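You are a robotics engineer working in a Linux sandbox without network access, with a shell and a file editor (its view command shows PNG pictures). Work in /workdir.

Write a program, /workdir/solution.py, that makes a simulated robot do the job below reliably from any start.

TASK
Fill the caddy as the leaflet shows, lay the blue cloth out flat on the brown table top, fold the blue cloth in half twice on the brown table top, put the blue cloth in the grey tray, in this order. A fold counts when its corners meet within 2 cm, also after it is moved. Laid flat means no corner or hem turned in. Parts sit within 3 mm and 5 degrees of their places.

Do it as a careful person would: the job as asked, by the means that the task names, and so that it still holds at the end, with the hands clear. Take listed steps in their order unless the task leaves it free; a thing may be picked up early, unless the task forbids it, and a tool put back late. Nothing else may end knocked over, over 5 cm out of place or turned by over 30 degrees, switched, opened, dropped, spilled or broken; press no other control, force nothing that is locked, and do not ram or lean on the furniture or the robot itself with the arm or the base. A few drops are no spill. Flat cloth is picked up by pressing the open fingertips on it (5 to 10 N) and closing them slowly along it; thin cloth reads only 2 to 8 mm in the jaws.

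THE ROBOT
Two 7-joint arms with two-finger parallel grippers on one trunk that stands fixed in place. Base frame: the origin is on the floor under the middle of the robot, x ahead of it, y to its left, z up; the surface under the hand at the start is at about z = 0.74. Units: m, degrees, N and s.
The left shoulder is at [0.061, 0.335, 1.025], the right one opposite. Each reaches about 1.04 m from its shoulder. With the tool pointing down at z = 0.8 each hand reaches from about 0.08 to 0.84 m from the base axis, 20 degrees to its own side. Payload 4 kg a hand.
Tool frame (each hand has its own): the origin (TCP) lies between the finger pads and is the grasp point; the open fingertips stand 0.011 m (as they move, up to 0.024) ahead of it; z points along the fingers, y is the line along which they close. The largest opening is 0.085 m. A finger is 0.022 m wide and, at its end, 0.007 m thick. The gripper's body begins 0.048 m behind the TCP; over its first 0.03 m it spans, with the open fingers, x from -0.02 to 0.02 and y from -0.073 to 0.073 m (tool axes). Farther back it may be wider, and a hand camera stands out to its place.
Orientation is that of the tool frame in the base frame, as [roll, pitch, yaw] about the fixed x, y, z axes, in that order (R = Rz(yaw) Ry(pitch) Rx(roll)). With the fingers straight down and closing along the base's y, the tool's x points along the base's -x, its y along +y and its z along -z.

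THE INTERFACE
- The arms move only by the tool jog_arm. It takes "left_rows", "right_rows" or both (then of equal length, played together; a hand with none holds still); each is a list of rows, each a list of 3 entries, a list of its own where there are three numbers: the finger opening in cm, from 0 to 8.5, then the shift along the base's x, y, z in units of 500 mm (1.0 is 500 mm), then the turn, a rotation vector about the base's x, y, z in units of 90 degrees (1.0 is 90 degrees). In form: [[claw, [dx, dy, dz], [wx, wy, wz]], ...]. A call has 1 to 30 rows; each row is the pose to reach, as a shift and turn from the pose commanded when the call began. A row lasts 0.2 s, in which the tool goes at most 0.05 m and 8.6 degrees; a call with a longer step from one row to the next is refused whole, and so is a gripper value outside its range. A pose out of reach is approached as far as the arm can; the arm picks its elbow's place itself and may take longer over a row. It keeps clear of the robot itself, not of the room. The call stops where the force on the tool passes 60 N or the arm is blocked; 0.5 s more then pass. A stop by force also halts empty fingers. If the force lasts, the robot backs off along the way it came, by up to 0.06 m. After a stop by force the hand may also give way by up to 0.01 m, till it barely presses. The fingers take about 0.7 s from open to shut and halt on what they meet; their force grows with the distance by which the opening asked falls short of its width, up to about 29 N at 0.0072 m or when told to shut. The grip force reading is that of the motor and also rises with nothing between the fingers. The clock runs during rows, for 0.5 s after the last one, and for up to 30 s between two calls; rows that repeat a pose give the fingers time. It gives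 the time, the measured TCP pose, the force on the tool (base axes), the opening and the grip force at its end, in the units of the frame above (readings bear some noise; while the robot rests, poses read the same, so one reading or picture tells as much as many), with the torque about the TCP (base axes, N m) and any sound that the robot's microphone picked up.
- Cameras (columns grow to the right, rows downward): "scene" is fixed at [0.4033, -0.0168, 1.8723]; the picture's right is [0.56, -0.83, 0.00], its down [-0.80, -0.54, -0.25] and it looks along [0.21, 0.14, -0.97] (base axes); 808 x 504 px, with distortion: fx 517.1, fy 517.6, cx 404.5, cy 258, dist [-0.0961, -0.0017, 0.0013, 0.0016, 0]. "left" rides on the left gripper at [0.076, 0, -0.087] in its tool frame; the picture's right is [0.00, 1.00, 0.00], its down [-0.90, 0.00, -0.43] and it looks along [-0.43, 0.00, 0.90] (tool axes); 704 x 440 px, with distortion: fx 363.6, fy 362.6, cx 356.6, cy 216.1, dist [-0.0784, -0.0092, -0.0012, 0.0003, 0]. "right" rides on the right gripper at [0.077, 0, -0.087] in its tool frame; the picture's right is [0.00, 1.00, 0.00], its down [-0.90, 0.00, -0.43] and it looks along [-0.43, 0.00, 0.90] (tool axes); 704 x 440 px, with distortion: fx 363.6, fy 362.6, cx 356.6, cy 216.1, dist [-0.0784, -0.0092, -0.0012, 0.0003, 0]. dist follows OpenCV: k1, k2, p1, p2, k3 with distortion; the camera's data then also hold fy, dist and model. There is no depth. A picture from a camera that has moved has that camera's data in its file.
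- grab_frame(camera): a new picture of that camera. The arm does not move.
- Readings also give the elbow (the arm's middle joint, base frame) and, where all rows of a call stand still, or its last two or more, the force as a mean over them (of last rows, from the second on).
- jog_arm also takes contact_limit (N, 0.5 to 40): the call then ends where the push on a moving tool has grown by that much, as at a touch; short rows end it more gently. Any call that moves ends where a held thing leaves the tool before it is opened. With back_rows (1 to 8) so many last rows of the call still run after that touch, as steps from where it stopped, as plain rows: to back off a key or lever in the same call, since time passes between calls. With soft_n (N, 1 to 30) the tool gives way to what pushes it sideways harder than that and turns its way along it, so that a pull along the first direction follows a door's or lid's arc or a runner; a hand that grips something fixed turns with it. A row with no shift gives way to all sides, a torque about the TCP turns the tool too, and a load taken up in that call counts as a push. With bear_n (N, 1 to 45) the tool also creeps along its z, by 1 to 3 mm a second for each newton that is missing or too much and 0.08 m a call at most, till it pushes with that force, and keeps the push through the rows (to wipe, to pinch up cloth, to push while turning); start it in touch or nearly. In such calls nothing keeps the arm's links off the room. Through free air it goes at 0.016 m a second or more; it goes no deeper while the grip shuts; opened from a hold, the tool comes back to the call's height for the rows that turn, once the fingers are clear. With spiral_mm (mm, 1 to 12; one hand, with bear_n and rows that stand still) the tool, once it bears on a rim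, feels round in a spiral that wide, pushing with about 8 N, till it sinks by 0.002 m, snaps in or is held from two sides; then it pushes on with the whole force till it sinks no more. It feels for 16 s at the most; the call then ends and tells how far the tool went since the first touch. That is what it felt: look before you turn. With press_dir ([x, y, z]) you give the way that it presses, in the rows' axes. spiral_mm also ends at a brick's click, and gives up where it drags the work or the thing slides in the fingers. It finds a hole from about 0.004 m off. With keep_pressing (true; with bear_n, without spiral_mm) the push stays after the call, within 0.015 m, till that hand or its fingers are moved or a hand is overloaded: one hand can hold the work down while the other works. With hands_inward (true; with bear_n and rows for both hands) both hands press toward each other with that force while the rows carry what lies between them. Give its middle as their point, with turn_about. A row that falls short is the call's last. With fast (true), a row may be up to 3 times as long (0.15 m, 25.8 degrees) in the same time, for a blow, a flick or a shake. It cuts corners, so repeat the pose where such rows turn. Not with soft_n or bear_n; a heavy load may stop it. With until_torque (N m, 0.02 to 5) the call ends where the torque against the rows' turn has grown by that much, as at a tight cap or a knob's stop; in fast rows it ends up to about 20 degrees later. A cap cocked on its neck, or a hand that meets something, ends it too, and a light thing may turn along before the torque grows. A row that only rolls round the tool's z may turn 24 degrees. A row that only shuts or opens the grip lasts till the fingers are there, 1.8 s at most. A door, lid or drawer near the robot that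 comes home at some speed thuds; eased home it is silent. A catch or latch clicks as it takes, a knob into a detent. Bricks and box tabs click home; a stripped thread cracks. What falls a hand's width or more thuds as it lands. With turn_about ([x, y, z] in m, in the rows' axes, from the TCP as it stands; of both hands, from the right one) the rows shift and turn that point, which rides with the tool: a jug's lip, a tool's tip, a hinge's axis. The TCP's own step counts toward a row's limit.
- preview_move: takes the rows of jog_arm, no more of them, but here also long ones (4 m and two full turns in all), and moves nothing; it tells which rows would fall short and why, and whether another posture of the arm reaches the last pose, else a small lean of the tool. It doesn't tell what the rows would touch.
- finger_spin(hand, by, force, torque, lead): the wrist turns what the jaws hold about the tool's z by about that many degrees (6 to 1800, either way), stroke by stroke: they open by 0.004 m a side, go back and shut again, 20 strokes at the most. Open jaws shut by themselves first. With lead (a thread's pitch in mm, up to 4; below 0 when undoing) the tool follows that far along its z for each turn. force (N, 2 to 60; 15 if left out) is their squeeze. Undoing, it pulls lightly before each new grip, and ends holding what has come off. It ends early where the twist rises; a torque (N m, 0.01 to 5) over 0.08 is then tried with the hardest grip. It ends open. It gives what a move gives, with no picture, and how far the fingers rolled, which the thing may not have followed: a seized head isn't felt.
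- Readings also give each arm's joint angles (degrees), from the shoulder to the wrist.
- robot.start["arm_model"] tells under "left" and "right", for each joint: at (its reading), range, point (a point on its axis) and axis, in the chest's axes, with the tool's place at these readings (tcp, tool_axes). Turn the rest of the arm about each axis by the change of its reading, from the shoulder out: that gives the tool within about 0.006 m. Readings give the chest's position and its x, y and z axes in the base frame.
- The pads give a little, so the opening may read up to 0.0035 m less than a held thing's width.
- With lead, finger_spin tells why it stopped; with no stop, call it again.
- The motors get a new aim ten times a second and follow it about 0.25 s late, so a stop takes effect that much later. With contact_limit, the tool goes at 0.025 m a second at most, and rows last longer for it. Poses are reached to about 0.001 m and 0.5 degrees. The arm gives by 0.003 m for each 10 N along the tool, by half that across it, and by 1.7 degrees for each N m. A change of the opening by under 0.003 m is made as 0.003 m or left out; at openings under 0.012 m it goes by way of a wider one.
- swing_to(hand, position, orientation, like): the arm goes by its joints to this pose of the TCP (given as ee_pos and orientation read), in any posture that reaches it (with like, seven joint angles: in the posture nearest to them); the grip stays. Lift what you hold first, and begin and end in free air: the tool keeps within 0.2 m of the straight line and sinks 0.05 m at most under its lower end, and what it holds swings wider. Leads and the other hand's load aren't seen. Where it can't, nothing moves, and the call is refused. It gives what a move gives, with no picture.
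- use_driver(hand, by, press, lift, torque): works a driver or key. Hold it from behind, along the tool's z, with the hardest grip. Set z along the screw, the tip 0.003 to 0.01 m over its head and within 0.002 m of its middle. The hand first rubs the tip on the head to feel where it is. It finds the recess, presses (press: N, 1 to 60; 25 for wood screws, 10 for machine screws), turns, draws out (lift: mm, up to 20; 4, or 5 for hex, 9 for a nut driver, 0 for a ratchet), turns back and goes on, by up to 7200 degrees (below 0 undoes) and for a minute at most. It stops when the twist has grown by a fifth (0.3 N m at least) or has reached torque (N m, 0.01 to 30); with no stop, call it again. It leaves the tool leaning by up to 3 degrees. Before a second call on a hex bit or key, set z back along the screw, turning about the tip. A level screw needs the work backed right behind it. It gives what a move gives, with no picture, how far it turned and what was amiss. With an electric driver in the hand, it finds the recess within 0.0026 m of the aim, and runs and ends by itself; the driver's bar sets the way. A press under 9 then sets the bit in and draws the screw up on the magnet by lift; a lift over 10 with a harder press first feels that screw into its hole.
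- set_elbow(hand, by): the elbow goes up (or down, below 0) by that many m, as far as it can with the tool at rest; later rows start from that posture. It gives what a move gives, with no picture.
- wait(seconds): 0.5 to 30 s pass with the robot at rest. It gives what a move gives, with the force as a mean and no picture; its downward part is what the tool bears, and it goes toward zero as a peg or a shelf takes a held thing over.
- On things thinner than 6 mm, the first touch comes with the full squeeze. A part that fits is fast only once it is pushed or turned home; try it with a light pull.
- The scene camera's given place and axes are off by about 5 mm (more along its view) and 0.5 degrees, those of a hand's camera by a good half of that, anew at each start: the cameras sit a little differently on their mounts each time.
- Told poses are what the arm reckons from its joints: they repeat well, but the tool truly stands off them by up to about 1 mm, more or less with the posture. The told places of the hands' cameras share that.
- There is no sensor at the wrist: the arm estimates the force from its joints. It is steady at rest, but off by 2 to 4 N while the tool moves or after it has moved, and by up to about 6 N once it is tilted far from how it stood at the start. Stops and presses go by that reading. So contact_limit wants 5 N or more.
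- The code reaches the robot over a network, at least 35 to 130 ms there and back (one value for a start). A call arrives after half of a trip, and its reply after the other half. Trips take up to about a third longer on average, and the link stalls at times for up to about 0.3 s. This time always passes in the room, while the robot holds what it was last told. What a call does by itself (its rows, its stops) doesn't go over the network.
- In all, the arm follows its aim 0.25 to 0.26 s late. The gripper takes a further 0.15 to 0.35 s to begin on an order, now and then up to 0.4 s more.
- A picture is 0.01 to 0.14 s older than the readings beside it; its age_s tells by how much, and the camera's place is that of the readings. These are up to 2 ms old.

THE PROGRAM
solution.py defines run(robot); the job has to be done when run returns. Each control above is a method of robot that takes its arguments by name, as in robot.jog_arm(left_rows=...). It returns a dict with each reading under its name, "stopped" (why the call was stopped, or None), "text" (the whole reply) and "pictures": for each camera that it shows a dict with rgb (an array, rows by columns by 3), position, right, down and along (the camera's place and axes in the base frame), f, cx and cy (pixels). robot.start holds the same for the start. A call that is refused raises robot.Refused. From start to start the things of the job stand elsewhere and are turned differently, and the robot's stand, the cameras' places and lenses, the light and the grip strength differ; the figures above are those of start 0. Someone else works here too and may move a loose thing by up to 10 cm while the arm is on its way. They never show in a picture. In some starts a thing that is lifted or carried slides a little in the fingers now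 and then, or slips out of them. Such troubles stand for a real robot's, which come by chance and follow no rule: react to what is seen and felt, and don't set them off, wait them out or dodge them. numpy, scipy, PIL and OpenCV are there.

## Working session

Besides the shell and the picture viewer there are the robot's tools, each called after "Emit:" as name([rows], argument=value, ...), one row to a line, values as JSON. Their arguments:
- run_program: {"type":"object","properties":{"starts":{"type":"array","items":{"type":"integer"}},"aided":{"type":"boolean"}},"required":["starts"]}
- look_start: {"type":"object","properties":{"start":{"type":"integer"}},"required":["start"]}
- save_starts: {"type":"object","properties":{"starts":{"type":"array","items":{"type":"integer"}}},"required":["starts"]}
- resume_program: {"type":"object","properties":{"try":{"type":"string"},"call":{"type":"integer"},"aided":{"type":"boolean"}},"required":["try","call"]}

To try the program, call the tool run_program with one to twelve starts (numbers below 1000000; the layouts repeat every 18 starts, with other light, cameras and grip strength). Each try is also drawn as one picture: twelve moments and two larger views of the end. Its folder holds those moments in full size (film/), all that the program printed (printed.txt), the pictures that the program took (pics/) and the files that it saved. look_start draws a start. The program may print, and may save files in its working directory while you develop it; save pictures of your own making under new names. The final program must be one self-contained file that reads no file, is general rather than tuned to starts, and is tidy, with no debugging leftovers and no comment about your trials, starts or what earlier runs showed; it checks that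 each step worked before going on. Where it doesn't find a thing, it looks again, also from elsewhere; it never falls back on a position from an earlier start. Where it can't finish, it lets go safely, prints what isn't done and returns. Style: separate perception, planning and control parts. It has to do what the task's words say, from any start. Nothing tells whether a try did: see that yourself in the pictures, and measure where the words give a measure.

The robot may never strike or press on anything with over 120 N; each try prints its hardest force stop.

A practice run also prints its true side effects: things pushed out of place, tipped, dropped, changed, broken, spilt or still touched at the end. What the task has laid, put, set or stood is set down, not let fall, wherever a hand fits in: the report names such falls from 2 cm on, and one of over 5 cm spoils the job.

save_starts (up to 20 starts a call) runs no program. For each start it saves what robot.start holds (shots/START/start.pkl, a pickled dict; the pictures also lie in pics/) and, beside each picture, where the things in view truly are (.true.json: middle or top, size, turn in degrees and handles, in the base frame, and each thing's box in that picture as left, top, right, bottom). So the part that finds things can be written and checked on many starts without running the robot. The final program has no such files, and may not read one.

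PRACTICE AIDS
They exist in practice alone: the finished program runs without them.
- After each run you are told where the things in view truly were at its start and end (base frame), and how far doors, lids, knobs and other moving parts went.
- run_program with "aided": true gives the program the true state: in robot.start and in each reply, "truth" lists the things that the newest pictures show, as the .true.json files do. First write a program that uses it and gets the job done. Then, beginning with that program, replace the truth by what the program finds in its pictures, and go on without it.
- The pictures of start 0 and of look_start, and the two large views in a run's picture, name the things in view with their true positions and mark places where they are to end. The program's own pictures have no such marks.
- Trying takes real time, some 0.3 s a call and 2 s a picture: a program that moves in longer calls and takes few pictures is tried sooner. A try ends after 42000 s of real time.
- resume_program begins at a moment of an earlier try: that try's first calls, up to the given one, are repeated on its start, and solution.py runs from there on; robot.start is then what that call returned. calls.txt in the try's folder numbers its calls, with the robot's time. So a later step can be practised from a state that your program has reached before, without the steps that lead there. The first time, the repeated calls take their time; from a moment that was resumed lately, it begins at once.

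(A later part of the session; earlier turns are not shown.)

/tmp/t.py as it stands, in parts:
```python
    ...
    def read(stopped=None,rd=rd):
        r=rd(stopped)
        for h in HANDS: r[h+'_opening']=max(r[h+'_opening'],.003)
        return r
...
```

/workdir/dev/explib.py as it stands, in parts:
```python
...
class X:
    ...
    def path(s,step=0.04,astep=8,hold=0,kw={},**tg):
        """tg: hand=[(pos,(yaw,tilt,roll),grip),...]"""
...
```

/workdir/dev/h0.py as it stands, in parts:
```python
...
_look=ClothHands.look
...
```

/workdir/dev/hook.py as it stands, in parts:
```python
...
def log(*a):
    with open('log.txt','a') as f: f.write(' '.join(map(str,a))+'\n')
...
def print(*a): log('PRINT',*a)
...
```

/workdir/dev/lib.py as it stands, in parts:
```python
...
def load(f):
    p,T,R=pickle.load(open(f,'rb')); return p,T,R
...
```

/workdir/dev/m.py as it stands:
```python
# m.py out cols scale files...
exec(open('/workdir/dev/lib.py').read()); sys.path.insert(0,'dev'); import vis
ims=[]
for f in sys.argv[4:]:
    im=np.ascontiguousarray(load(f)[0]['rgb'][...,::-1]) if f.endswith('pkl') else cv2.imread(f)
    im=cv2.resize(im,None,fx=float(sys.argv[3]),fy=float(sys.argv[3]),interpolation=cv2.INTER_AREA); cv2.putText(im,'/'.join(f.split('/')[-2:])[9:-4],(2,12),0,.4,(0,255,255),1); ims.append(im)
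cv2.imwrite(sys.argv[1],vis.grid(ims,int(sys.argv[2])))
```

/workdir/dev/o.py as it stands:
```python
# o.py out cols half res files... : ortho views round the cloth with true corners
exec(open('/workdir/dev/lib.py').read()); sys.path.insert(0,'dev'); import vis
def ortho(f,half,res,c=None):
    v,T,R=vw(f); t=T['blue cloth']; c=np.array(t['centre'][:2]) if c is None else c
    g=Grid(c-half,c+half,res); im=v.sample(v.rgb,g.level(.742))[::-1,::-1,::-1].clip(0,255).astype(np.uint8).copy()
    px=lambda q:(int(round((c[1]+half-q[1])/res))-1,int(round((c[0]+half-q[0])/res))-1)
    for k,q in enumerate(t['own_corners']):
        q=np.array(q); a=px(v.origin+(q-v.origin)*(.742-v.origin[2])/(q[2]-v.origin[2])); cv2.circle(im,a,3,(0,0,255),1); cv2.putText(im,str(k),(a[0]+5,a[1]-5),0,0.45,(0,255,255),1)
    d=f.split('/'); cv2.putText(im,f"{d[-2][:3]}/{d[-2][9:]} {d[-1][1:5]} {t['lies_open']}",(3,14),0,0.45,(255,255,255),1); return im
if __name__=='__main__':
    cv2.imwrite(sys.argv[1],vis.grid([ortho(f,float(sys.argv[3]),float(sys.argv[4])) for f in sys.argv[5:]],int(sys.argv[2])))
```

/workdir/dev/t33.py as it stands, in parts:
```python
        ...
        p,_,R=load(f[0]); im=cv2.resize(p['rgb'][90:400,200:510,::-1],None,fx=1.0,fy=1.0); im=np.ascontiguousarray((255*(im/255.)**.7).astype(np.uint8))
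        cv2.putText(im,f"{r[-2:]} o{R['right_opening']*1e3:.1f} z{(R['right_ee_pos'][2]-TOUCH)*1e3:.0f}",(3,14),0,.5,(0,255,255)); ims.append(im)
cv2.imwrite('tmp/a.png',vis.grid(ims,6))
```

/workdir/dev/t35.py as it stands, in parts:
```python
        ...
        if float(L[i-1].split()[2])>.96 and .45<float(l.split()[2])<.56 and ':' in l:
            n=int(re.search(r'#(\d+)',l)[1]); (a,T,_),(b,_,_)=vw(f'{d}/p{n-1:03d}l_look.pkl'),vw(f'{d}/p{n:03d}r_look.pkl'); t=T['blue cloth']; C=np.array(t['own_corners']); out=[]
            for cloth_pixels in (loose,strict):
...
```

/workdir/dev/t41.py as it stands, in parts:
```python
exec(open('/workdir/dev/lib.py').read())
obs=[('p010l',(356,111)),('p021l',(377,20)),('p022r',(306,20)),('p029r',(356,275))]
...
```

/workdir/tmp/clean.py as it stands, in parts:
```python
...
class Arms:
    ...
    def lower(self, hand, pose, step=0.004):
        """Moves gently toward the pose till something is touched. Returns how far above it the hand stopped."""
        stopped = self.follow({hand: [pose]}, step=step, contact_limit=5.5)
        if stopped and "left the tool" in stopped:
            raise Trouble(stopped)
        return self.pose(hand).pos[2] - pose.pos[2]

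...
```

Emit:
run_program(starts=[102,103,104,105,106,107], aided=true)

```text
start 102: the program ran to its end; ended at 442 s after 282 calls; force stops 0; side effects: none; picture: runs/052_start102/film.png
truly, at the start (base frame, m): cleaning caddy middle [0.63, 0.287, 0.755], turned -119.0 degrees; screen cleaner middle [0.437, 0.405, 0.791], turned -56.0 degrees; dusting brush middle [0.482, 0.186, 0.783], turned -170.0 degrees; swab tube middle [0.518, 0.414, 0.782], turned 124.0 degrees; putty tub middle [0.478, 0.249, 0.769], turned -113.0 degrees; blue cloth middle [0.49, 0.069, 0.761], its own corners [[0.388, 0.103, 0.752], [0.441, 0.065, 0.741], [0.524, -0.033, 0.741], [0.485, 0.125, 0.747]], 22% lying open; brown table top top [0.69, -0.23, 0.74], turned -90.0 degrees; cloth tray top [0.555, -0.206, 0.744], turned -108.0 degrees; grey tray middle [0.555, -0.206, 0.752], turned -108.0 degrees; white spacer middle [0.44, -0.41, 0.751], turned -90.0 degrees; white spacer middle [0.515, -0.41, 0.751], turned -90.0 degrees
truly, at the end (base frame, m): cleaning caddy middle [0.633, 0.286, 0.755], turned -118.0 degrees; screen cleaner middle [0.668, 0.352, 0.799], turned 176.0 degrees; dusting brush middle [0.645, 0.308, 0.791], turned 120.0 degrees; swab tube middle [0.624, 0.271, 0.79], turned -2.0 degrees; putty tub middle [0.601, 0.224, 0.777], turned 144.0 degrees; blue cloth middle [0.557, -0.196, 0.747], its own corners [[0.502, -0.113, 0.747], [0.514, -0.111, 0.749], [0.519, -0.107, 0.749], [0.501, -0.112, 0.748]], 27% lying open; brown table top top [0.69, -0.23, 0.74], turned -90.0 degrees; cloth tray top [0.555, -0.205, 0.744], turned -107.0 degrees; white spacer middle [0.515, -0.41, 0.751], turned -90.0 degrees; white spacer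 middle [0.515, -0.456, 0.751], turned -90.0 degrees; white spacer middle [0.44, -0.41, 0.751], turned -90.0 degrees; grey tray middle [0.555, -0.205, 0.752], turned -107.0 degrees; white spacer middle [0.44, -0.456, 0.751], turned -90.0 degrees; white spacer middle [0.515, -0.502, 0.751], turned -90.0 degrees; white spacer middle [0.44, -0.502, 0.751], turned -90.0 degrees; blue node board middle [0.63, -0.526, 0.765], turned -90.0 degrees

start 103: the program ran to its end; ended at 716 s after 424 calls; force stops 0; side effects: none; picture: runs/052_start103/film.png
truly, at the start (base frame, m): cleaning caddy middle [0.671, 0.33, 0.755], turned -104.0 degrees; screen cleaner middle [0.446, 0.169, 0.791], turned -174.0 degrees; dusting brush middle [0.562, 0.397, 0.783], turned 104.0 degrees; swab tube middle [0.482, 0.349, 0.782], turned 21.0 degrees; putty tub middle [0.535, 0.245, 0.769], turned 34.0 degrees; blue cloth middle [0.543, 0.06, 0.756], its own corners [[0.434, 0.132, 0.748], [0.466, 0.064, 0.741], [0.576, -0.029, 0.744], [0.655, 0.148, 0.742]], 35% lying open; brown table top top [0.74, -0.23, 0.74], turned -90.0 degrees; cloth tray top [0.593, -0.242, 0.744], turned -87.0 degrees; teal patch lead middle [0.708, 0.603, 0.743]; grey tray middle [0.593, -0.242, 0.752], turned -87.0 degrees; caddy leaflet middle [0.895, 0.253, 0.873], turned -93.0 degrees; teal plug middle [0.818, 0.583, 0.746], turned -90.0 degrees; black usb lead middle [0.722, 0.691, 0.743]; teal plug middle [0.818, 0.623, 0.746], turned -90.0 degrees; white spacer middle [0.49, -0.41, 0.751], turned -90.0 degrees
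truly, at the end (base frame, m): cleaning caddy middle [0.672, 0.33, 0.755], turned -104.0 degrees; screen cleaner middle [0.69, 0.402, 0.799], turned 103.0 degrees; dusting brush middle [0.679, 0.355, 0.791], turned -5.0 degrees; swab tube middle [0.668, 0.312, 0.79], turned -86.0 degrees; putty tub middle [0.655, 0.262, 0.777], turned -58.0 degrees; blue cloth middle [0.592, -0.226, 0.747], its own corners [[0.52, -0.15, 0.745], [0.527, -0.162, 0.76], [0.538, -0.147, 0.759], [0.515, -0.185, 0.751]], 28% lying open; brown table top top [0.74, -0.23, 0.74], turned -90.0 degrees; cloth tray top [0.594, -0.244, 0.744], turned -87.0 degrees; white spacer middle [0.565, -0.41, 0.751], turned -90.0 degrees; white spacer middle [0.565, -0.456, 0.751], turned -90.0 degrees; white spacer middle [0.49, -0.41, 0.751], turned -90.0 degrees; white spacer middle [0.565, -0.502, 0.751], turned -90.0 degrees; white spacer middle [0.49, -0.456, 0.751], turned -90.0 degrees; grey tray middle [0.594, -0.244, 0.752], turned -87.0 degrees; white spacer middle [0.49, -0.502, 0.751], turned -90.0 degrees; blue node board middle [0.68, -0.526, 0.765], turned -90.0 degrees

start 104: the program ran to its end; ended at 437 s after 283 calls; force stops 0; side effects: none; picture: runs/052_start104/film.png
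truly, at the start (base frame, m): cleaning caddy middle [0.591, 0.449, 0.755], turned -98.0 degrees; screen cleaner middle [0.437, 0.181, 0.791], turned -158.0 degrees; dusting brush middle [0.486, 0.321, 0.783], turned 20.0 degrees; swab tube middle [0.436, 0.438, 0.782], turned 11.0 degrees; putty tub middle [0.562, 0.201, 0.769], turned 45.0 degrees; blue cloth middle [0.481, 0.091, 0.758], its own corners [[0.372, 0.129, 0.743], [0.424, 0.081, 0.741], [0.534, -0.013, 0.741], [0.485, 0.15, 0.754]], 25% lying open; brown table top top [0.64, -0.23, 0.74], turned -90.0 degrees; cloth tray top [0.513, -0.231, 0.744], turned -116.0 degrees; grey tray middle [0.513, -0.231, 0.752], turned -116.0 degrees; teal patch lead middle [0.607, 0.603, 0.743]; caddy leaflet middle [0.806, 0.237, 0.873], turned -76.0 degrees; teal plug middle [0.718, 0.583, 0.746], turned -90.0 degrees; teal plug middle [0.718, 0.623, 0.746], turned -90.0 degrees; black usb lead middle [0.622, 0.691, 0.743]; white spacer middle [0.465, -0.41, 0.751], turned -90.0 degrees
truly, at the end (base frame, m): cleaning caddy middle [0.59, 0.448, 0.755], turned -98.0 degrees; screen cleaner middle [0.6, 0.521, 0.799], turned 123.0 degrees; dusting brush middle [0.593, 0.473, 0.791], turned -76.0 degrees; swab tube middle [0.586, 0.43, 0.79], turned -106.0 degrees; putty tub middle [0.579, 0.378, 0.777], turned -39.0 degrees; blue cloth middle [0.517, -0.228, 0.748], its own corners [[0.48, -0.131, 0.745], [0.497, -0.134, 0.745], [0.485, -0.143, 0.757], [0.473, -0.144, 0.745]], 26% lying open; brown table top top [0.64, -0.23, 0.74], turned -90.0 degrees; cloth tray top [0.515, -0.231, 0.744], turned -115.0 degrees; white spacer middle [0.465, -0.41, 0.751], turned -90.0 degrees; white spacer middle [0.465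, -0.456, 0.751], turned -90.0 degrees; white spacer middle [0.39, -0.41, 0.751], turned -90.0 degrees; grey tray middle [0.515, -0.231, 0.752], turned -115.0 degrees; white spacer middle [0.465, -0.502, 0.751], turned -90.0 degrees; white spacer middle [0.39, -0.456, 0.751], turned -90.0 degrees; blue node board middle [0.58, -0.526, 0.765], turned -90.0 degrees; white spacer middle [0.39, -0.502, 0.751], turned -90.0 degrees

start 105: the program ran to its end; ended at 470 s after 281 calls; force stops 0; side effects: none; picture: runs/052_start105/film.png
truly, at the start (base frame, m): cleaning caddy middle [0.608, 0.245, 0.755], turned 81.0 degrees; screen cleaner middle [0.442, 0.204, 0.791], turned 168.0 degrees; dusting brush middle [0.555, 0.397, 0.783], turned 97.0 degrees; swab tube middle [0.523, 0.234, 0.782], turned -57.0 degrees; putty tub middle [0.473, 0.383, 0.769], turned -13.0 degrees; blue cloth middle [0.559, 0.06, 0.755], its own corners [[0.454, 0.122, 0.741], [0.496, 0.068, 0.741], [0.622, -0.032, 0.741], [0.609, 0.132, 0.742]], 26% lying open; brown table top top [0.69, -0.23, 0.74], turned -90.0 degrees; cloth tray top [0.624, -0.199, 0.744], turned -109.0 degrees; grey tray middle [0.624, -0.199, 0.752], turned -109.0 degrees; white spacer middle [0.515, -0.41, 0.751], turned -90.0 degrees; white spacer middle [0.44, -0.41, 0.751], turned -90.0 degrees; white spacer middle [0.515, -0.456, 0.751], turned -90.0 degrees; white spacer middle [0.44, -0.456, 0.751], turned -90.0 degrees; caddy leaflet middle [0.794, 0.268, 0.873], turned -87.0 degrees; white spacer middle [0.515, -0.502, 0.751], turned -90.0 degrees; white spacer middle [0.44, -0.502, 0.751], turned -90.0 degrees
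truly, at the end (base frame, m): cleaning caddy middle [0.608, 0.244, 0.755], turned 81.0 degrees; screen cleaner middle [0.595, 0.171, 0.799], turned -94.0 degrees; dusting brush middle [0.604, 0.219, 0.791], turned 165.0 degrees; swab tube middle [0.61, 0.262, 0.79], turned 34.0 degrees; putty tub middle [0.618, 0.313, 0.777], turned 58.0 degrees; blue cloth middle [0.621, -0.188, 0.747], its own corners [[0.581, -0.101, 0.749], [0.565, -0.105, 0.746], [0.565, -0.106, 0.745], [0.579, -0.106, 0.749]], 27% lying open; brown table top top [0.69, -0.23, 0.74], turned -90.0 degrees; cloth tray top [0.625, -0.198, 0.744], turned -109.0 degrees; white spacer middle [0.515, -0.41, 0.751], turned -90.0 degrees; grey tray middle [0.625, -0.198, 0.752], turned -109.0 degrees; white spacer middle [0.515, -0.456, 0.751], turned -90.0 degrees; blue node board middle [0.63, -0.526, 0.765], turned -90.0 degrees; white spacer middle [0.44, -0.41, 0.751], turned -90.0 degrees; white spacer middle [0.515, -0.502, 0.751], turned -90.0 degrees; white spacer middle [0.44, -0.456, 0.751], turned -90.0 degrees; white spacer middle [0.515, -0.548, 0.751], turned -90.0 degrees

start 106: the program ran to its end; ended at 363 s after 244 calls; force stops 0; side effects: none; picture: runs/052_start106/film.png
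truly, at the start (base frame, m): cleaning caddy middle [0.646, 0.336, 0.755], turned 32.0 degrees; screen cleaner middle [0.785, 0.549, 0.791], turned -179.0 degrees; dusting brush middle [0.553, 0.447, 0.783], turned 98.0 degrees; swab tube middle [0.737, 0.458, 0.782], turned 168.0 degrees; putty tub middle [0.476, 0.469, 0.769], turned 62.0 degrees; blue cloth middle [0.564, 0.142, 0.758], its own corners [[0.464, 0.179, 0.743], [0.513, 0.122, 0.741], [0.597, 0.036, 0.741], [0.568, 0.235, 0.741]], 22% lying open; brown table top top [0.74, -0.13, 0.74], turned -90.0 degrees; cloth tray top [0.617, -0.106, 0.744], turned -84.0 degrees; grey tray middle [0.617, -0.106, 0.752], turned -84.0 degrees; white spacer middle [0.565, -0.31, 0.751], turned -90.0 degrees; white spacer middle [0.49, -0.31, 0.751], turned -90.0 degrees; teal patch lead middle [0.708, 0.703, 0.743]; white spacer middle [0.565, -0.356, 0.751], turned -90.0 degrees; white spacer middle [0.49, -0.356, 0.751], turned -90.0 degrees; white spacer middle [0.565, -0.402, 0.751], turned -90.0 degrees; white spacer middle [0.49, -0.402, 0.751], turned -90.0 degrees
truly, at the end (base frame, m): cleaning caddy middle [0.646, 0.336, 0.755], turned 32.0 degrees; screen cleaner middle [0.583, 0.297, 0.799], turned -167.0 degrees; dusting brush middle [0.624, 0.323, 0.791], turned 116.0 degrees; swab tube middle [0.661, 0.344, 0.79], turned -73.0 degrees; putty tub middle [0.706, 0.373, 0.777], turned 80.0 degrees; blue cloth middle [0.625, -0.096, 0.747], its own corners [[0.562, -0.018, 0.748], [0.543, -0.057, 0.75], [0.555, -0.023, 0.745], [0.555, -0.022, 0.747]], 26% lying open; brown table top top [0.74, -0.13, 0.74], turned -90.0 degrees; cloth tray top [0.618, -0.102, 0.744], turned -85.0 degrees;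 white spacer middle [0.565, -0.31, 0.751], turned -90.0 degrees; white spacer middle [0.565, -0.356, 0.751], turned -90.0 degrees; grey tray middle [0.618, -0.102, 0.752], turned -85.0 degrees; white spacer middle [0.49, -0.31, 0.751], turned -90.0 degrees; white spacer middle [0.49, -0.356, 0.751], turned -90.0 degrees; white spacer middle [0.565, -0.402, 0.751], turned -90.0 degrees; blue node board middle [0.68, -0.426, 0.765], turned -90.0 degrees; white spacer middle [0.49, -0.402, 0.751], turned -90.0 degrees

start 107: the program ran to its end; ended at 374 s after 250 calls; force stops 0; side effects: none; picture: runs/052_start107/film.png
truly, at the start (base frame, m): cleaning caddy middle [0.591, 0.309, 0.755], turned 84.0 degrees; screen cleaner middle [0.315, 0.405, 0.791], turned -58.0 degrees; dusting brush middle [0.564, 0.484, 0.783], turned 49.0 degrees; swab tube middle [0.424, 0.272, 0.782], turned -29.0 degrees; putty tub middle [0.474, 0.339, 0.769], turned 178.0 degrees; blue cloth middle [0.524, 0.104, 0.758], its own corners [[0.426, 0.16, 0.75], [0.46, 0.113, 0.741], [0.545, 0.004, 0.741], [0.573, 0.146, 0.753]], 26% lying open; brown table top top [0.64, -0.18, 0.74], turned -90.0 degrees; cloth tray top [0.463, -0.182, 0.744], turned -86.0 degrees; grey tray middle [0.463, -0.182, 0.752], turned -86.0 degrees; teal patch lead middle [0.608, 0.653, 0.743]; caddy leaflet middle [0.834, 0.257, 0.873], turned -91.0 degrees; teal plug middle [0.718, 0.633, 0.746], turned -90.0 degrees; teal plug middle [0.718, 0.673, 0.746], turned -90.0 degrees; white spacer middle [0.39, -0.36, 0.751], turned -90.0 degrees; black usb lead middle [0.622, 0.741, 0.743]
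truly, at the end (base frame, m): cleaning caddy middle [0.591, 0.31, 0.755], turned 84.0 degrees; screen cleaner middle [0.582, 0.237, 0.799], turned 13.0 degrees; dusting brush middle [0.588, 0.284, 0.791], turned 115.0 degrees; swab tube middle [0.592, 0.328, 0.79], turned 67.0 degrees; putty tub middle [0.598, 0.38, 0.777], turned -97.0 degrees; blue cloth middle [0.456, -0.176, 0.748], its own corners [[0.373, -0.133, 0.749], [0.373, -0.138, 0.75], [0.372, -0.116, 0.745], [0.373, -0.121, 0.751]], 25% lying open; brown table top top [0.64, -0.18, 0.74], turned -90.0 degrees; cloth tray top [0.465, -0.183, 0.744], turned -87.0 degrees; white spacer middle [0.465, -0.36, 0.751], turned -90.0 degrees; white spacer middle [0.39, -0.36, 0.751], turned -90.0 degrees; white spacer middle [0.465, -0.406, 0.751], turned -90.0 degrees; white spacer middle [0.39, -0.406, 0.751], turned -90.0 degrees; white spacer middle [0.465, -0.452, 0.751], turned -90.0 degrees; grey tray middle [0.465, -0.183, 0.752], turned -87.0 degrees; white spacer middle [0.39, -0.452, 0.751], turned -90.0 degrees; white spacer middle [0.465, -0.498, 0.751], turned -90.0 degrees
```

```bash
cd /workdir; cat > dev/lg3.py <<'E'
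import sys,re
for d in sys.argv[1:]:
    print('==',d); fold=False; line=[]
    for l in open(d+'/log.txt'):
        l=l.rstrip()
        if re.match(r'mount|\s+plan_pull|\s+stretch|\s+plan_work',l): continue
        s=re.sub(r' d\[.*sw\[[0-9,]*\]','',l); s=re.sub(r' t\d+ rt\d+','',s); s=re.sub(r' l:\[[-0-9,]*\]',' l',s); s=re.sub(r' r:\[[-0-9,]*\]',' r',s); s=s.replace(', ',',')
        if s.startswith('FOLD1'): print('  ',' '.join(line)); print('  ',last); line=[]; fold=True; continue
        if 'PRINT' in s or 'STOP' in s or 'Error' in s:
            if line: print('  ',' '.join(line)); line=[]
            print(s[:150]); fold=False if 'anew' in s else fold; continue
        if fold:
            if s.startswith(('LOOK','END')): s=re.sub(r'\[\[.*\]\]',lambda m:'z'+str([int(x.split(',')[2]) for x in m.group(0)[2:-2].split('],[')]).replace(' ',''),s)
            if not s.strip().lower().startswith(('lay w','sw13','plan_fold')): print(s[:135])
        elif s.strip().startswith('LAY'): line.append('>' if 'way 0' in s else '<' if 'way 180' in s else '^')
        elif s.startswith('LOOK'): last=re.sub(r'\[\[.*\]\]',lambda m:'z'+str([int(x.split(',')[2]) for x in m.group(0)[2:-2].split('],[')]).replace(' ',''),s); line.append(s.split()[2][1:] if s.split()[2][0]=='0' else s.split()[2])
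    if line: print('  ',' '.join(line))
E
python3 dev/lg3.py runs/052_*
```

```text
== runs/052_start102
   .22 < .48 > .71 .69 < .93 .99 .99 1.02
   LOOK sh 1.02 L[296,288,292,292] D415,419 S[295,294,295,295] #196 z[1,1,1,2] 1.0
  take #201  lo2.1 ro2.1
  lay #206  lo2.1 ro2.1 03:4 12:2
  F1 03:4 12:2 [[-131,149,4],[-133,-147,1],[-131,-148,1],[-134,147,6]]
  SW0 [[-131,14,4],[-132,-282,1],[-130,-284,1],[-135,11,6]]
  SW12 [[-131,14,4],[-168,-44,1],[-162,-27,3],[-134,12,5]] 01:69 02:51 03:4 12:18 13:66 23:48 o2.1
  SW14 [[-130,16,4],[-120,19,4],[-113,27,4],[-131,15,5]] 01:10 02:20 03:2 12:11 13:12 23:22 o2.1
LOOK sh 0.27 L[136,147,143,155] 01:11 02:21 03:1 12:11 13:12 23:22 #224 z[4,4,4,5] 0.27
LOOK sh 0.27 L[136,146,143,155] 01:11 02:21 03:1 12:11 13:12 23:22 #246 z[4,4,4,5] 0.27
  take #250  ro3.8 01:11 02:21 03:1 12:10 13:12 23:22
  lay #253  ro3.8 01:12 02:18 03:2 12:7 13:12 23:19
LOOK sh 0.30 L[143,146,150,159] 01:12 02:19 03:2 12:7 13:13 23:19 #259 z[7,9,9,8] 0.27
LOOK sh 0.30 L[139,152,147,163] 01:12 02:18 03:2 12:6 13:13 23:19 #281 z[7,9,9,8] 0.27
END 01:12 02:18 03:2 12:6 13:13 23:19 #281 z[7,9,9,8] 0.27
== runs/052_start103
   .35 .38 .40 .41 .42 < .46 > .82 > .95 .94 > .96 .95 .97 > .95 .94 .91 < .96 .98 .97 .99 .99
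   LOOK sh 0.99 L[289,274,294,292] D412,396 S[283,275,292,294] #338 z[4,15,1,8] 0.99
  take #343  lo1.9 ro1.9
  lay #348  lo1.9 ro1.9 01:25 23:4
  F1 01:25 23:4 [[-132,148,1],[-124,130,16],[-133,-150,2],[-129,-150,1]]
  SW0 [[-131,16,1],[-124,-2,16],[-132,-281,2],[-128,-281,1]]
  SW12 [[-130,16,1],[-124,-1,16],[-157,-14,1],[-166,-38,5]] 01:23 02:40 03:65 12:39 13:57 23:26 o1.9
  SW14 [[-118,33,1],[-114,29,13],[-101,44,8],[-115,27,13]] 01:13 02:21 03:14 12:20 13:2 23:23 o1.9
LOOK sh 0.26 L[147,145,144,142] 01:13 02:21 03:14 12:21 13:1 23:22 #366 z[1,13,9,13] 0.27
LOOK sh 0.26 L[148,143,144,141] 01:13 02:21 03:14 12:21 13:1 23:22 #388 z[1,13,9,13] 0.27
  take #392  ro1.9 01:16 02:22 03:21 12:21 13:16 23:35
  lay #395  ro1.9 01:20 02:22 03:37 12:18 13:28 23:45
LOOK sh 0.30 L[166,143,151,150] 01:19 02:22 03:36 12:18 13:28 23:45 #401 z[6,20,19,11] 0.27
LOOK sh 0.30 L[146,165,146,151] 01:20 02:23 03:36 12:19 13:27 23:45 #423 z[5,20,19,11] 0.28
END 01:20 02:23 03:36 12:19 13:27 23:45 #423 z[5,20,19,11] 0.28
== runs/052_start104
   .23 > .65 < .82 > .91 < .94 > .98 .99 1.01
   LOOK sh 1.01 L[288,291,289,293] D411,408 S[286,287,289,296] #197 z[1,12,12,2] 1.0
  take #202  lo2.0 ro2.0
  lay #207  lo2.0 ro2.0 03:12 12:30
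  F1 03:12 12:30 [[-134,148,1],[-132,-137,11],[-114,-159,1],[-132,136,1]]
  SW0 [[-134,14,1],[-133,-271,11],[-115,-294,1],[-133,2,1]]
  SW12 [[-133,15,1],[-140,-33,1],[-156,-20,8],[-133,3,1]] 01:49 02:42 03:12 12:22 13:37 23:33 o2.0
  SW14 [[-121,22,1],[-103,23,1],[-79,45,5],[-124,8,1]] 01:18 02:48 03:14 12:33 13:26 23:58 o2.0
LOOK sh 0.26 01:17 02:42 03:15 12:28 13:25 23:53 #225 z[1,1,9,1] 0.27
LOOK sh 0.26 01:17 02:42 03:15 12:28 13:25 23:53 #247 z[1,1,9,1] 0.27
  take #251  ro2.3 01:19 02:25 03:14 12:18 13:27 23:29
  lay #254  ro2.9 01:17 02:20 03:14 12:22 13:26 23:18
LOOK sh 0.29 L[149,143,144,152] 01:17 02:18 03:14 12:19 13:26 23:17 #260 z[5,5,17,5] 0.26
LOOK sh 0.29 L[151,147,147,150] 01:17 02:18 03:15 12:19 13:26 23:17 #282 z[5,5,17,5] 0.26
END 01:17 02:18 03:15 12:19 13:26 23:17 #282 z[5,5,17,5] 0.26
== runs/052_start105
   .25 < .42 > .71 < .98 .97 .97 < .99 1.00 1.02
   LOOK sh 1.02 D413,414 S[292,297,291,290] #195 z[1,2,1,1] 0.98
  take #200  lo2.0 ro2.0
  lay #205  lo2.0 ro2.0 03:3 12:3
  F1 03:3 12:3 [[-132,-147,3],[-133,146,2],[-131,148,1],[-129,-146,2]]
  SW0 [[-133,-282,3],[-134,11,2],[-132,12,1],[-130,-281,3]]
  SW12 [[-161,-24,6],[-133,12,2],[-132,13,1],[-164,-41,1]] 01:46 02:47 03:18 12:2 13:61 23:63 o2.0
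  SW14 [[-114,28,4],[-130,16,2],[-130,15,1],[-119,18,3]] 01:20 02:21 03:11 12:1 13:11 23:12 o2.0
LOOK sh 0.27 L[138,145,146,154] 01:20 02:21 03:11 12:1 13:11 23:12 #223 z[5,2,1,3] 0.27
LOOK sh 0.27 L[137,147,144,154] 01:20 02:21 03:11 12:1 13:11 23:12 #245 z[5,2,1,3] 0.27
  take #249  ro2.7 01:20 02:21 03:10 12:1 13:12 23:13
  lay #252  ro2.7 01:17 02:17 03:5 12:2 13:14 23:14
LOOK sh 0.30 L[137,148,150,164] 01:17 02:17 03:5 12:2 13:14 23:14 #258 z[9,6,5,9] 0.27
LOOK sh 0.30 L[138,154,150,161] 01:17 02:17 03:5 12:1 13:14 23:15 #280 z[9,6,5,9] 0.27
END 01:17 02:17 03:5 12:1 13:14 23:15 #280 z[9,6,5,9] 0.27
== runs/052_start106
   .22 > .61 > .87 < .99 .98 1.01
   LOOK sh 1.01 L[290,292,299,291] D419,414 S[296,293,294,295] #158 z[1,9,4,1] 0.99
  take #163  lo2.0 ro2.0
  lay #168  lo2.0 ro2.0 01:5 23:5
  F1 01:5 23:5 [[-134,-150,3],[-131,-147,1],[-131,149,1],[-134,145,3]]
  SW0 [[-134,-283,3],[-131,-280,1],[-131,16,1],[-134,12,3]]
  SW12 [[-163,-21,1],[-169,-44,6],[-130,16,1],[-132,14,3]] 01:24 02:50 03:47 12:72 13:69 23:3 o2.0
  SW14 [[-115,31,3],[-121,21,9],[-124,23,1],[-125,22,2]] 01:13 02:12 03:13 12:9 13:8 23:2 o2.0
LOOK sh 0.27 L[147,144,146,144] 01:14 02:12 03:13 12:10 13:9 23:2 #186 z[3,10,1,2] 0.27
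LOOK sh 0.27 L[146,144,146,144] 01:14 02:12 03:13 12:10 13:9 23:2 #208 z[3,10,1,2] 0.27
  take #212  ro2.3 01:31 02:13 03:13 12:22 13:20 23:1
  lay #215  ro2.3 01:45 02:9 03:9 12:38 13:39 23:1
LOOK sh 0.29 L[159,135,150,153] 01:44 02:9 03:9 12:37 13:37 23:2 #221 z[8,10,5,7] 0.27
LOOK sh 0.30 L[150,159,139,149] 01:43 02:9 03:8 12:36 13:37 23:2 #243 z[8,10,5,7] 0.26
END 01:43 02:9 03:8 12:36 13:37 23:2 #243 z[8,10,5,7] 0.26
== runs/052_start107
   .26 < .91 > 1.00 .99 1.03
   LOOK sh 1.03 L[297,290,297,295] D419,415 S[296,297,295,292] #142 z[1,2,4,6] 1.0
  take #147  lo2.0 ro2.0
  lay #152  lo2.0 ro2.0 01:3 23:9
  F1 01:4 23:9 [[-134,-149,3],[-131,-150,1],[-132,149,1],[-133,144,8]]
  SW0 [[-134,-284,3],[-131,-284,1],[-133,13,1],[-133,8,8]]
  SW12 [[-158,-19,2],[-167,-38,2],[-133,13,1],[-133,8,8]] 01:21 02:41 03:37 12:61 13:58 23:9 o2.0
  SW14 [[-116,26,5],[-121,20,5],[-128,18,1],[-128,14,5]] 01:8 02:15 03:17 12:8 13:9 23:6 o2.0
LOOK sh 0.27 L[143,146,139,151] 01:7 02:15 03:17 12:9 13:10 23:6 #170 z[5,5,1,5] 0.26
LOOK sh 0.27 L[143,147,141,151] 01:7 02:15 03:17 12:9 13:10 23:6 #192 z[5,5,1,5] 0.26
  take #196  ro0.0 01:7 02:14 03:16 12:8 13:9 23:5
LOOK sh 0.27 L[146,148,147,144] 01:7 02:13 03:16 12:8 13:9 23:6 #203 z[5,5,1,5] 0.27
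  take #207  ro0.0 01:9 02:12 03:14 12:9 13:7 23:6
LOOK sh 0.26 L[145,148,143,145] 01:9 02:12 03:14 12:9 13:7 23:6 #214 z[5,6,1,6] 0.27
  take #218  ro3.2 01:10 02:8 03:7 12:12 13:8 23:6
  lay #221  ro3.2 01:5 02:20 03:13 12:26 13:18 23:9
LOOK sh 0.29 L[151,152,137,155] 01:5 02:17 03:12 12:23 13:17 23:7 #227 z[9,10,5,10] 0.25
LOOK sh 0.29 L[151,154,139,153] 01:5 02:17 03:12 12:23 13:17 23:8 #249 z[9,10,5,11] 0.25
END 01:5 02:17 03:12 12:23 13:17 23:8 #249 z[9,10,5,11] 0.25
```

```bash
cd /workdir; cat > dev/t43.py <<'E'
exec(open('/workdir/dev/lib.py').read())
for d in sys.argv[1:]:
    fs=sorted(glob.glob(d+'/p*.pkl')); k=max(i for i,f in enumerate(fs) if 'swing' in f); print(d); o=None
    for f in fs[k:]:
        if not any(t in f for t in('swing','r_snap','l_look','l_fold','l_into','l_<gen','l_check')): continue
        p,T,R=load(f); c=np.array(T['blue cloth']['own_corners']); o=c.mean(0)*[1,1,0]+[0,0,.74] if o is None else o
        print('  ',os.path.basename(f)[:12],str(((c-o)*1e3).round().astype(int).tolist()).replace(' ',''),((R['right_ee_pos']-o)*1e3).round().astype(int) if 'snap' in f else '',f"o{R['right_opening']*1e3:.1f}" if 'snap' in f else '', round(T['blue cloth']['size'][2]*1e3) if 'size' in T['blue cloth'] else '')
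E
python3 dev/t43.py runs/052_*; ls runs/052_start106 | tail -32 | tr '\n' ' '; python3 -c "
import pickle;p,T,R=pickle.load(open('/workdir/runs/052_start106/p213r_snap.pkl','rb'));print(T['blue cloth'])"
```

```text
runs/052_start102
   p219l_swing_ [[-7,-3,4],[4,0,4],[11,8,4],[-8,-4,5]]   
   p223l_look.p [[-7,-4,4],[4,0,4],[11,8,4],[-8,-4,5]]   
   p245l_look.p [[-7,-4,4],[4,0,4],[11,8,4],[-8,-4,5]]   
   p251r_snap.p [[-8,-1,4],[3,4,4],[10,11,5],[-9,-1,5]] [  65 -125   37] o3.8 
   p254r_snap.p [[-22,-219,7],[-11,-215,9],[-6,-210,9],[-23,-219,8]] [  48 -351   32] o3.8 
   p258l_look.p [[-22,-219,7],[-11,-214,9],[-6,-209,9],[-23,-218,8]]   
   p280l_look.p [[66,-267,7],[78,-265,9],[83,-261,9],[64,-266,8]]   
runs/052_start103
   p361l_swing_ [[-6,0,1],[-2,-4,13],[11,11,8],[-3,-6,13]]   
   p365l_look.p [[-6,0,1],[-3,-5,13],[11,10,9],[-4,-6,13]]   
   p387l_look.p [[-6,0,1],[-3,-5,13],[11,10,9],[-4,-6,13]]   
   p393r_snap.p [[-2,12,1],[2,5,15],[15,21,11],[-6,-7,8]] [  57 -129   35] o1.9 
   p396r_snap.p [[-15,-203,6],[-9,-216,21],[3,-202,19],[-22,-239,13]] [  48 -357   32] o1.9 
   p400l_look.p [[-15,-203,6],[-10,-215,20],[3,-202,19],[-23,-238,11]]   
   p422l_look.p [[40,-314,5],[47,-326,20],[58,-311,19],[35,-349,11]]   
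runs/052_start104
   p220l_swing_ [[-14,-3,1],[4,-2,1],[28,20,5],[-17,-17,1]]   
   p224l_look.p [[-14,-3,1],[3,-3,1],[23,15,9],[-18,-17,1]]   
   p246l_look.p [[-14,-3,1],[3,-3,1],[23,15,9],[-18,-17,1]]   
   p252r_snap.p [[-13,3,1],[6,5,1],[5,-1,18],[-16,-12,1]] [  49 -122   40] o2.3 
   p255r_snap.p [[-36,-210,5],[-19,-208,5],[-28,-222,19],[-39,-224,5]] [  20 -346   35] o2.9 
   p259l_look.p [[-36,-210,5],[-19,-208,5],[-28,-220,17],[-39,-224,5]]   
   p281l_look.p [[26,-290,5],[43,-292,5],[31,-302,17],[19,-302,5]]   
runs/052_start105
   p218l_swing_ [[9,9,4],[-7,-3,2],[-7,-4,1],[4,-1,3]]   
   p222l_look.p [[9,9,5],[-7,-3,2],[-7,-4,1],[4,-1,3]]   
   p244l_look.p [[9,9,5],[-7,-3,2],[-7,-4,1],[4,-1,3]]   
   p250r_snap.p [[6,14,4],[-10,2,2],[-10,1,1],[2,5,3]] [  65 -121   37] o2.7 
   p253r_snap.p [[-15,-214,9],[-30,-221,6],[-29,-222,5],[-16,-219,9]] [  46 -350   32] o2.7 
   p257l_look.p [[-15,-214,9],[-30,-221,6],[-29,-222,5],[-16,-219,9]]   
   p279l_look.p [[143,-223,9],[127,-227,6],[127,-228,5],[141,-228,9]]   
runs/052_start106
   p181l_swing_ [[6,7,3],[0,-3,9],[-3,-1,1],[-4,-2,2]]   
   p185l_look.p [[6,7,3],[0,-3,10],[-3,-1,1],[-4,-2,2]]   
   p207l_look.p [[6,7,3],[0,-3,10],[-3,-1,1],[-4,-2,2]]   
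   p213r_snap.p [[7,9,3],[-5,-18,11],[-3,1,1],[-3,0,2]] [  65 -126   34] o2.3 
   p216r_snap.p [[13,-213,8],[-9,-252,9],[5,-217,5],[5,-216,7]] [  60 -353   32] o2.3 
   p220l_look.p [[14,-210,8],[-9,-247,10],[6,-214,5],[6,-213,7]]   
   p242l_look.p [[90,-179,8],[71,-218,10],[83,-184,5],[83,-183,7]]   
runs/052_start107
   p165l_swing_ [[7,7,5],[2,1,5],[-5,-2,1],[-5,-6,5]]   
   p169l_look.p [[7,6,5],[2,1,5],[-5,-3,1],[-5,-7,5]]   
   p191l_look.p [[7,6,5],[2,1,5],[-5,-3,1],[-5,-7,5]]   
   p197r_snap.p [[6,11,5],[2,5,5],[-5,4,1],[-6,-1,4]] [  69 -127   38] o0.0 
   p202l_look.p [[8,-21,5],[4,-27,5],[-3,-27,1],[-4,-32,5]]   
   p208r_snap.p [[9,1,5],[4,-7,6],[-2,-3,1],[-3,-7,6]] [  67 -148   46] o0.0 
   p213l_look.p [[9,1,5],[4,-7,6],[-2,-3,1],[-3,-7,6]]   
   p219r_snap.p [[-9,-13,5],[-13,-21,5],[-16,-11,1],[-16,-15,5]] [  66 -115   36] o3.2 
   p222r_snap.p [[-23,-256,9],[-23,-260,10],[-24,-236,5],[-23,-242,10]] [  61 -352   32] o3.2 
   p226l_look.p [[-24,-252,9],[-25,-256,10],[-23,-234,5],[-23,-240,10]]   
   p248l_look.p [[-64,-288,9],[-64,-294,10],[-65,-272,5],[-64,-276,11]]   
p151r_look.pkl p157l_look.pkl p158r_look.pkl p164l_snap.pkl p165r_snap.pkl p169l_snap.pkl p170r_snap.pkl p175l_swing_over.pkl p177l_swing_over.pkl p179l_swing_over.pkl p181l_swing_over.pkl p185l_look.pkl p186r_look.pkl p190r_look.pkl p193r_look.pkl p202r_look.pkl p205r_look.pkl p207l_look.pkl p208r_look.pkl p213r_snap.pkl p216r_snap.pkl p220l_look.pkl p221r_look.pkl p225r_look.pkl p228r_look.pkl p237r_look.pkl p240r_look.pkl p242l_look.pkl p243r_look.pkl pics printed.txt solution.py {'name': 'blue cloth', 'centre': [0.539, 0.091, 0.746], 'corners': [[0.469, 0.162, 0.741], [0.48, 0.017, 0.749], [0.597, 0.023, 0.776], [0.617, 0.161, 0.743]], 'top_z': 0.783, 'own_corners': [[0.479, 0.17, 0.743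], [0.467, 0.143, 0.751], [0.469, 0.162, 0.741], [0.469, 0.161, 0.742]], 'lies_open': 0.24}
```

```bash
cd /workdir && R=runs/052_start; python3 dev/o.py tmp/a.png 6 0.11 0.00085 ${R}102/p245l_look.pkl ${R}103/p387l_look.pkl ${R}104/p246l_look.pkl ${R}105/p244l_look.pkl ${R}106/p207l_look.pkl ${R}107/p191l_look.pkl ${R}102/p246r_look.pkl ${R}103/p388r_look.pkl ${R}104/p247r_look.pkl ${R}105/p245r_look.pkl ${R}106/p208r_look.pkl ${R}107/p192r_look.pkl; python3 dev/m.py tmp/b.png 3 0.7 ${R}102/p251r_snap.pkl ${R}103/p393r_snap.pkl ${R}105/p250r_snap.pkl ${R}106/p213r_snap.pkl ${R}107/p197r_snap.pkl ${R}107/p219r_snap.pkl; for f in ${R}102/p245l ${R}103/p387l ${R}104/p246l ${R}105/p244l ${R}106/p207l ${R}107/p191l; do python3 -c "
import pickle;p,T,R=pickle.load(open('${f}_look.pkl','rb'));print(T['blue cloth']['top_z'],T['blue cloth']['corners'])"; done
```

```text
0.762 [[0.427, 0.015, 0.756], [0.574, 0.001, 0.743], [0.587, 0.144, 0.744], [0.429, 0.15, 0.745]]
0.759 [[0.463, 0.016, 0.741], [0.61, 0.008, 0.741], [0.621, 0.155, 0.742], [0.474, 0.164, 0.741]]
0.765 [[0.426, 0.026, 0.743], [0.573, 0.008, 0.759], [0.585, 0.14, 0.741], [0.44, 0.156, 0.741]]
0.758 [[0.428, -0.018, 0.755], [0.574, -0.028, 0.751], [0.587, 0.115, 0.747], [0.431, 0.119, 0.742]]
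0.752 [[0.464, 0.013, 0.741], [0.611, 0.009, 0.745], [0.616, 0.156, 0.741], [0.469, 0.16, 0.741]]
0.754 [[0.43, 0.009, 0.75], [0.578, 0.005, 0.74], [0.579, 0.153, 0.741], [0.432, 0.153, 0.741]]
```

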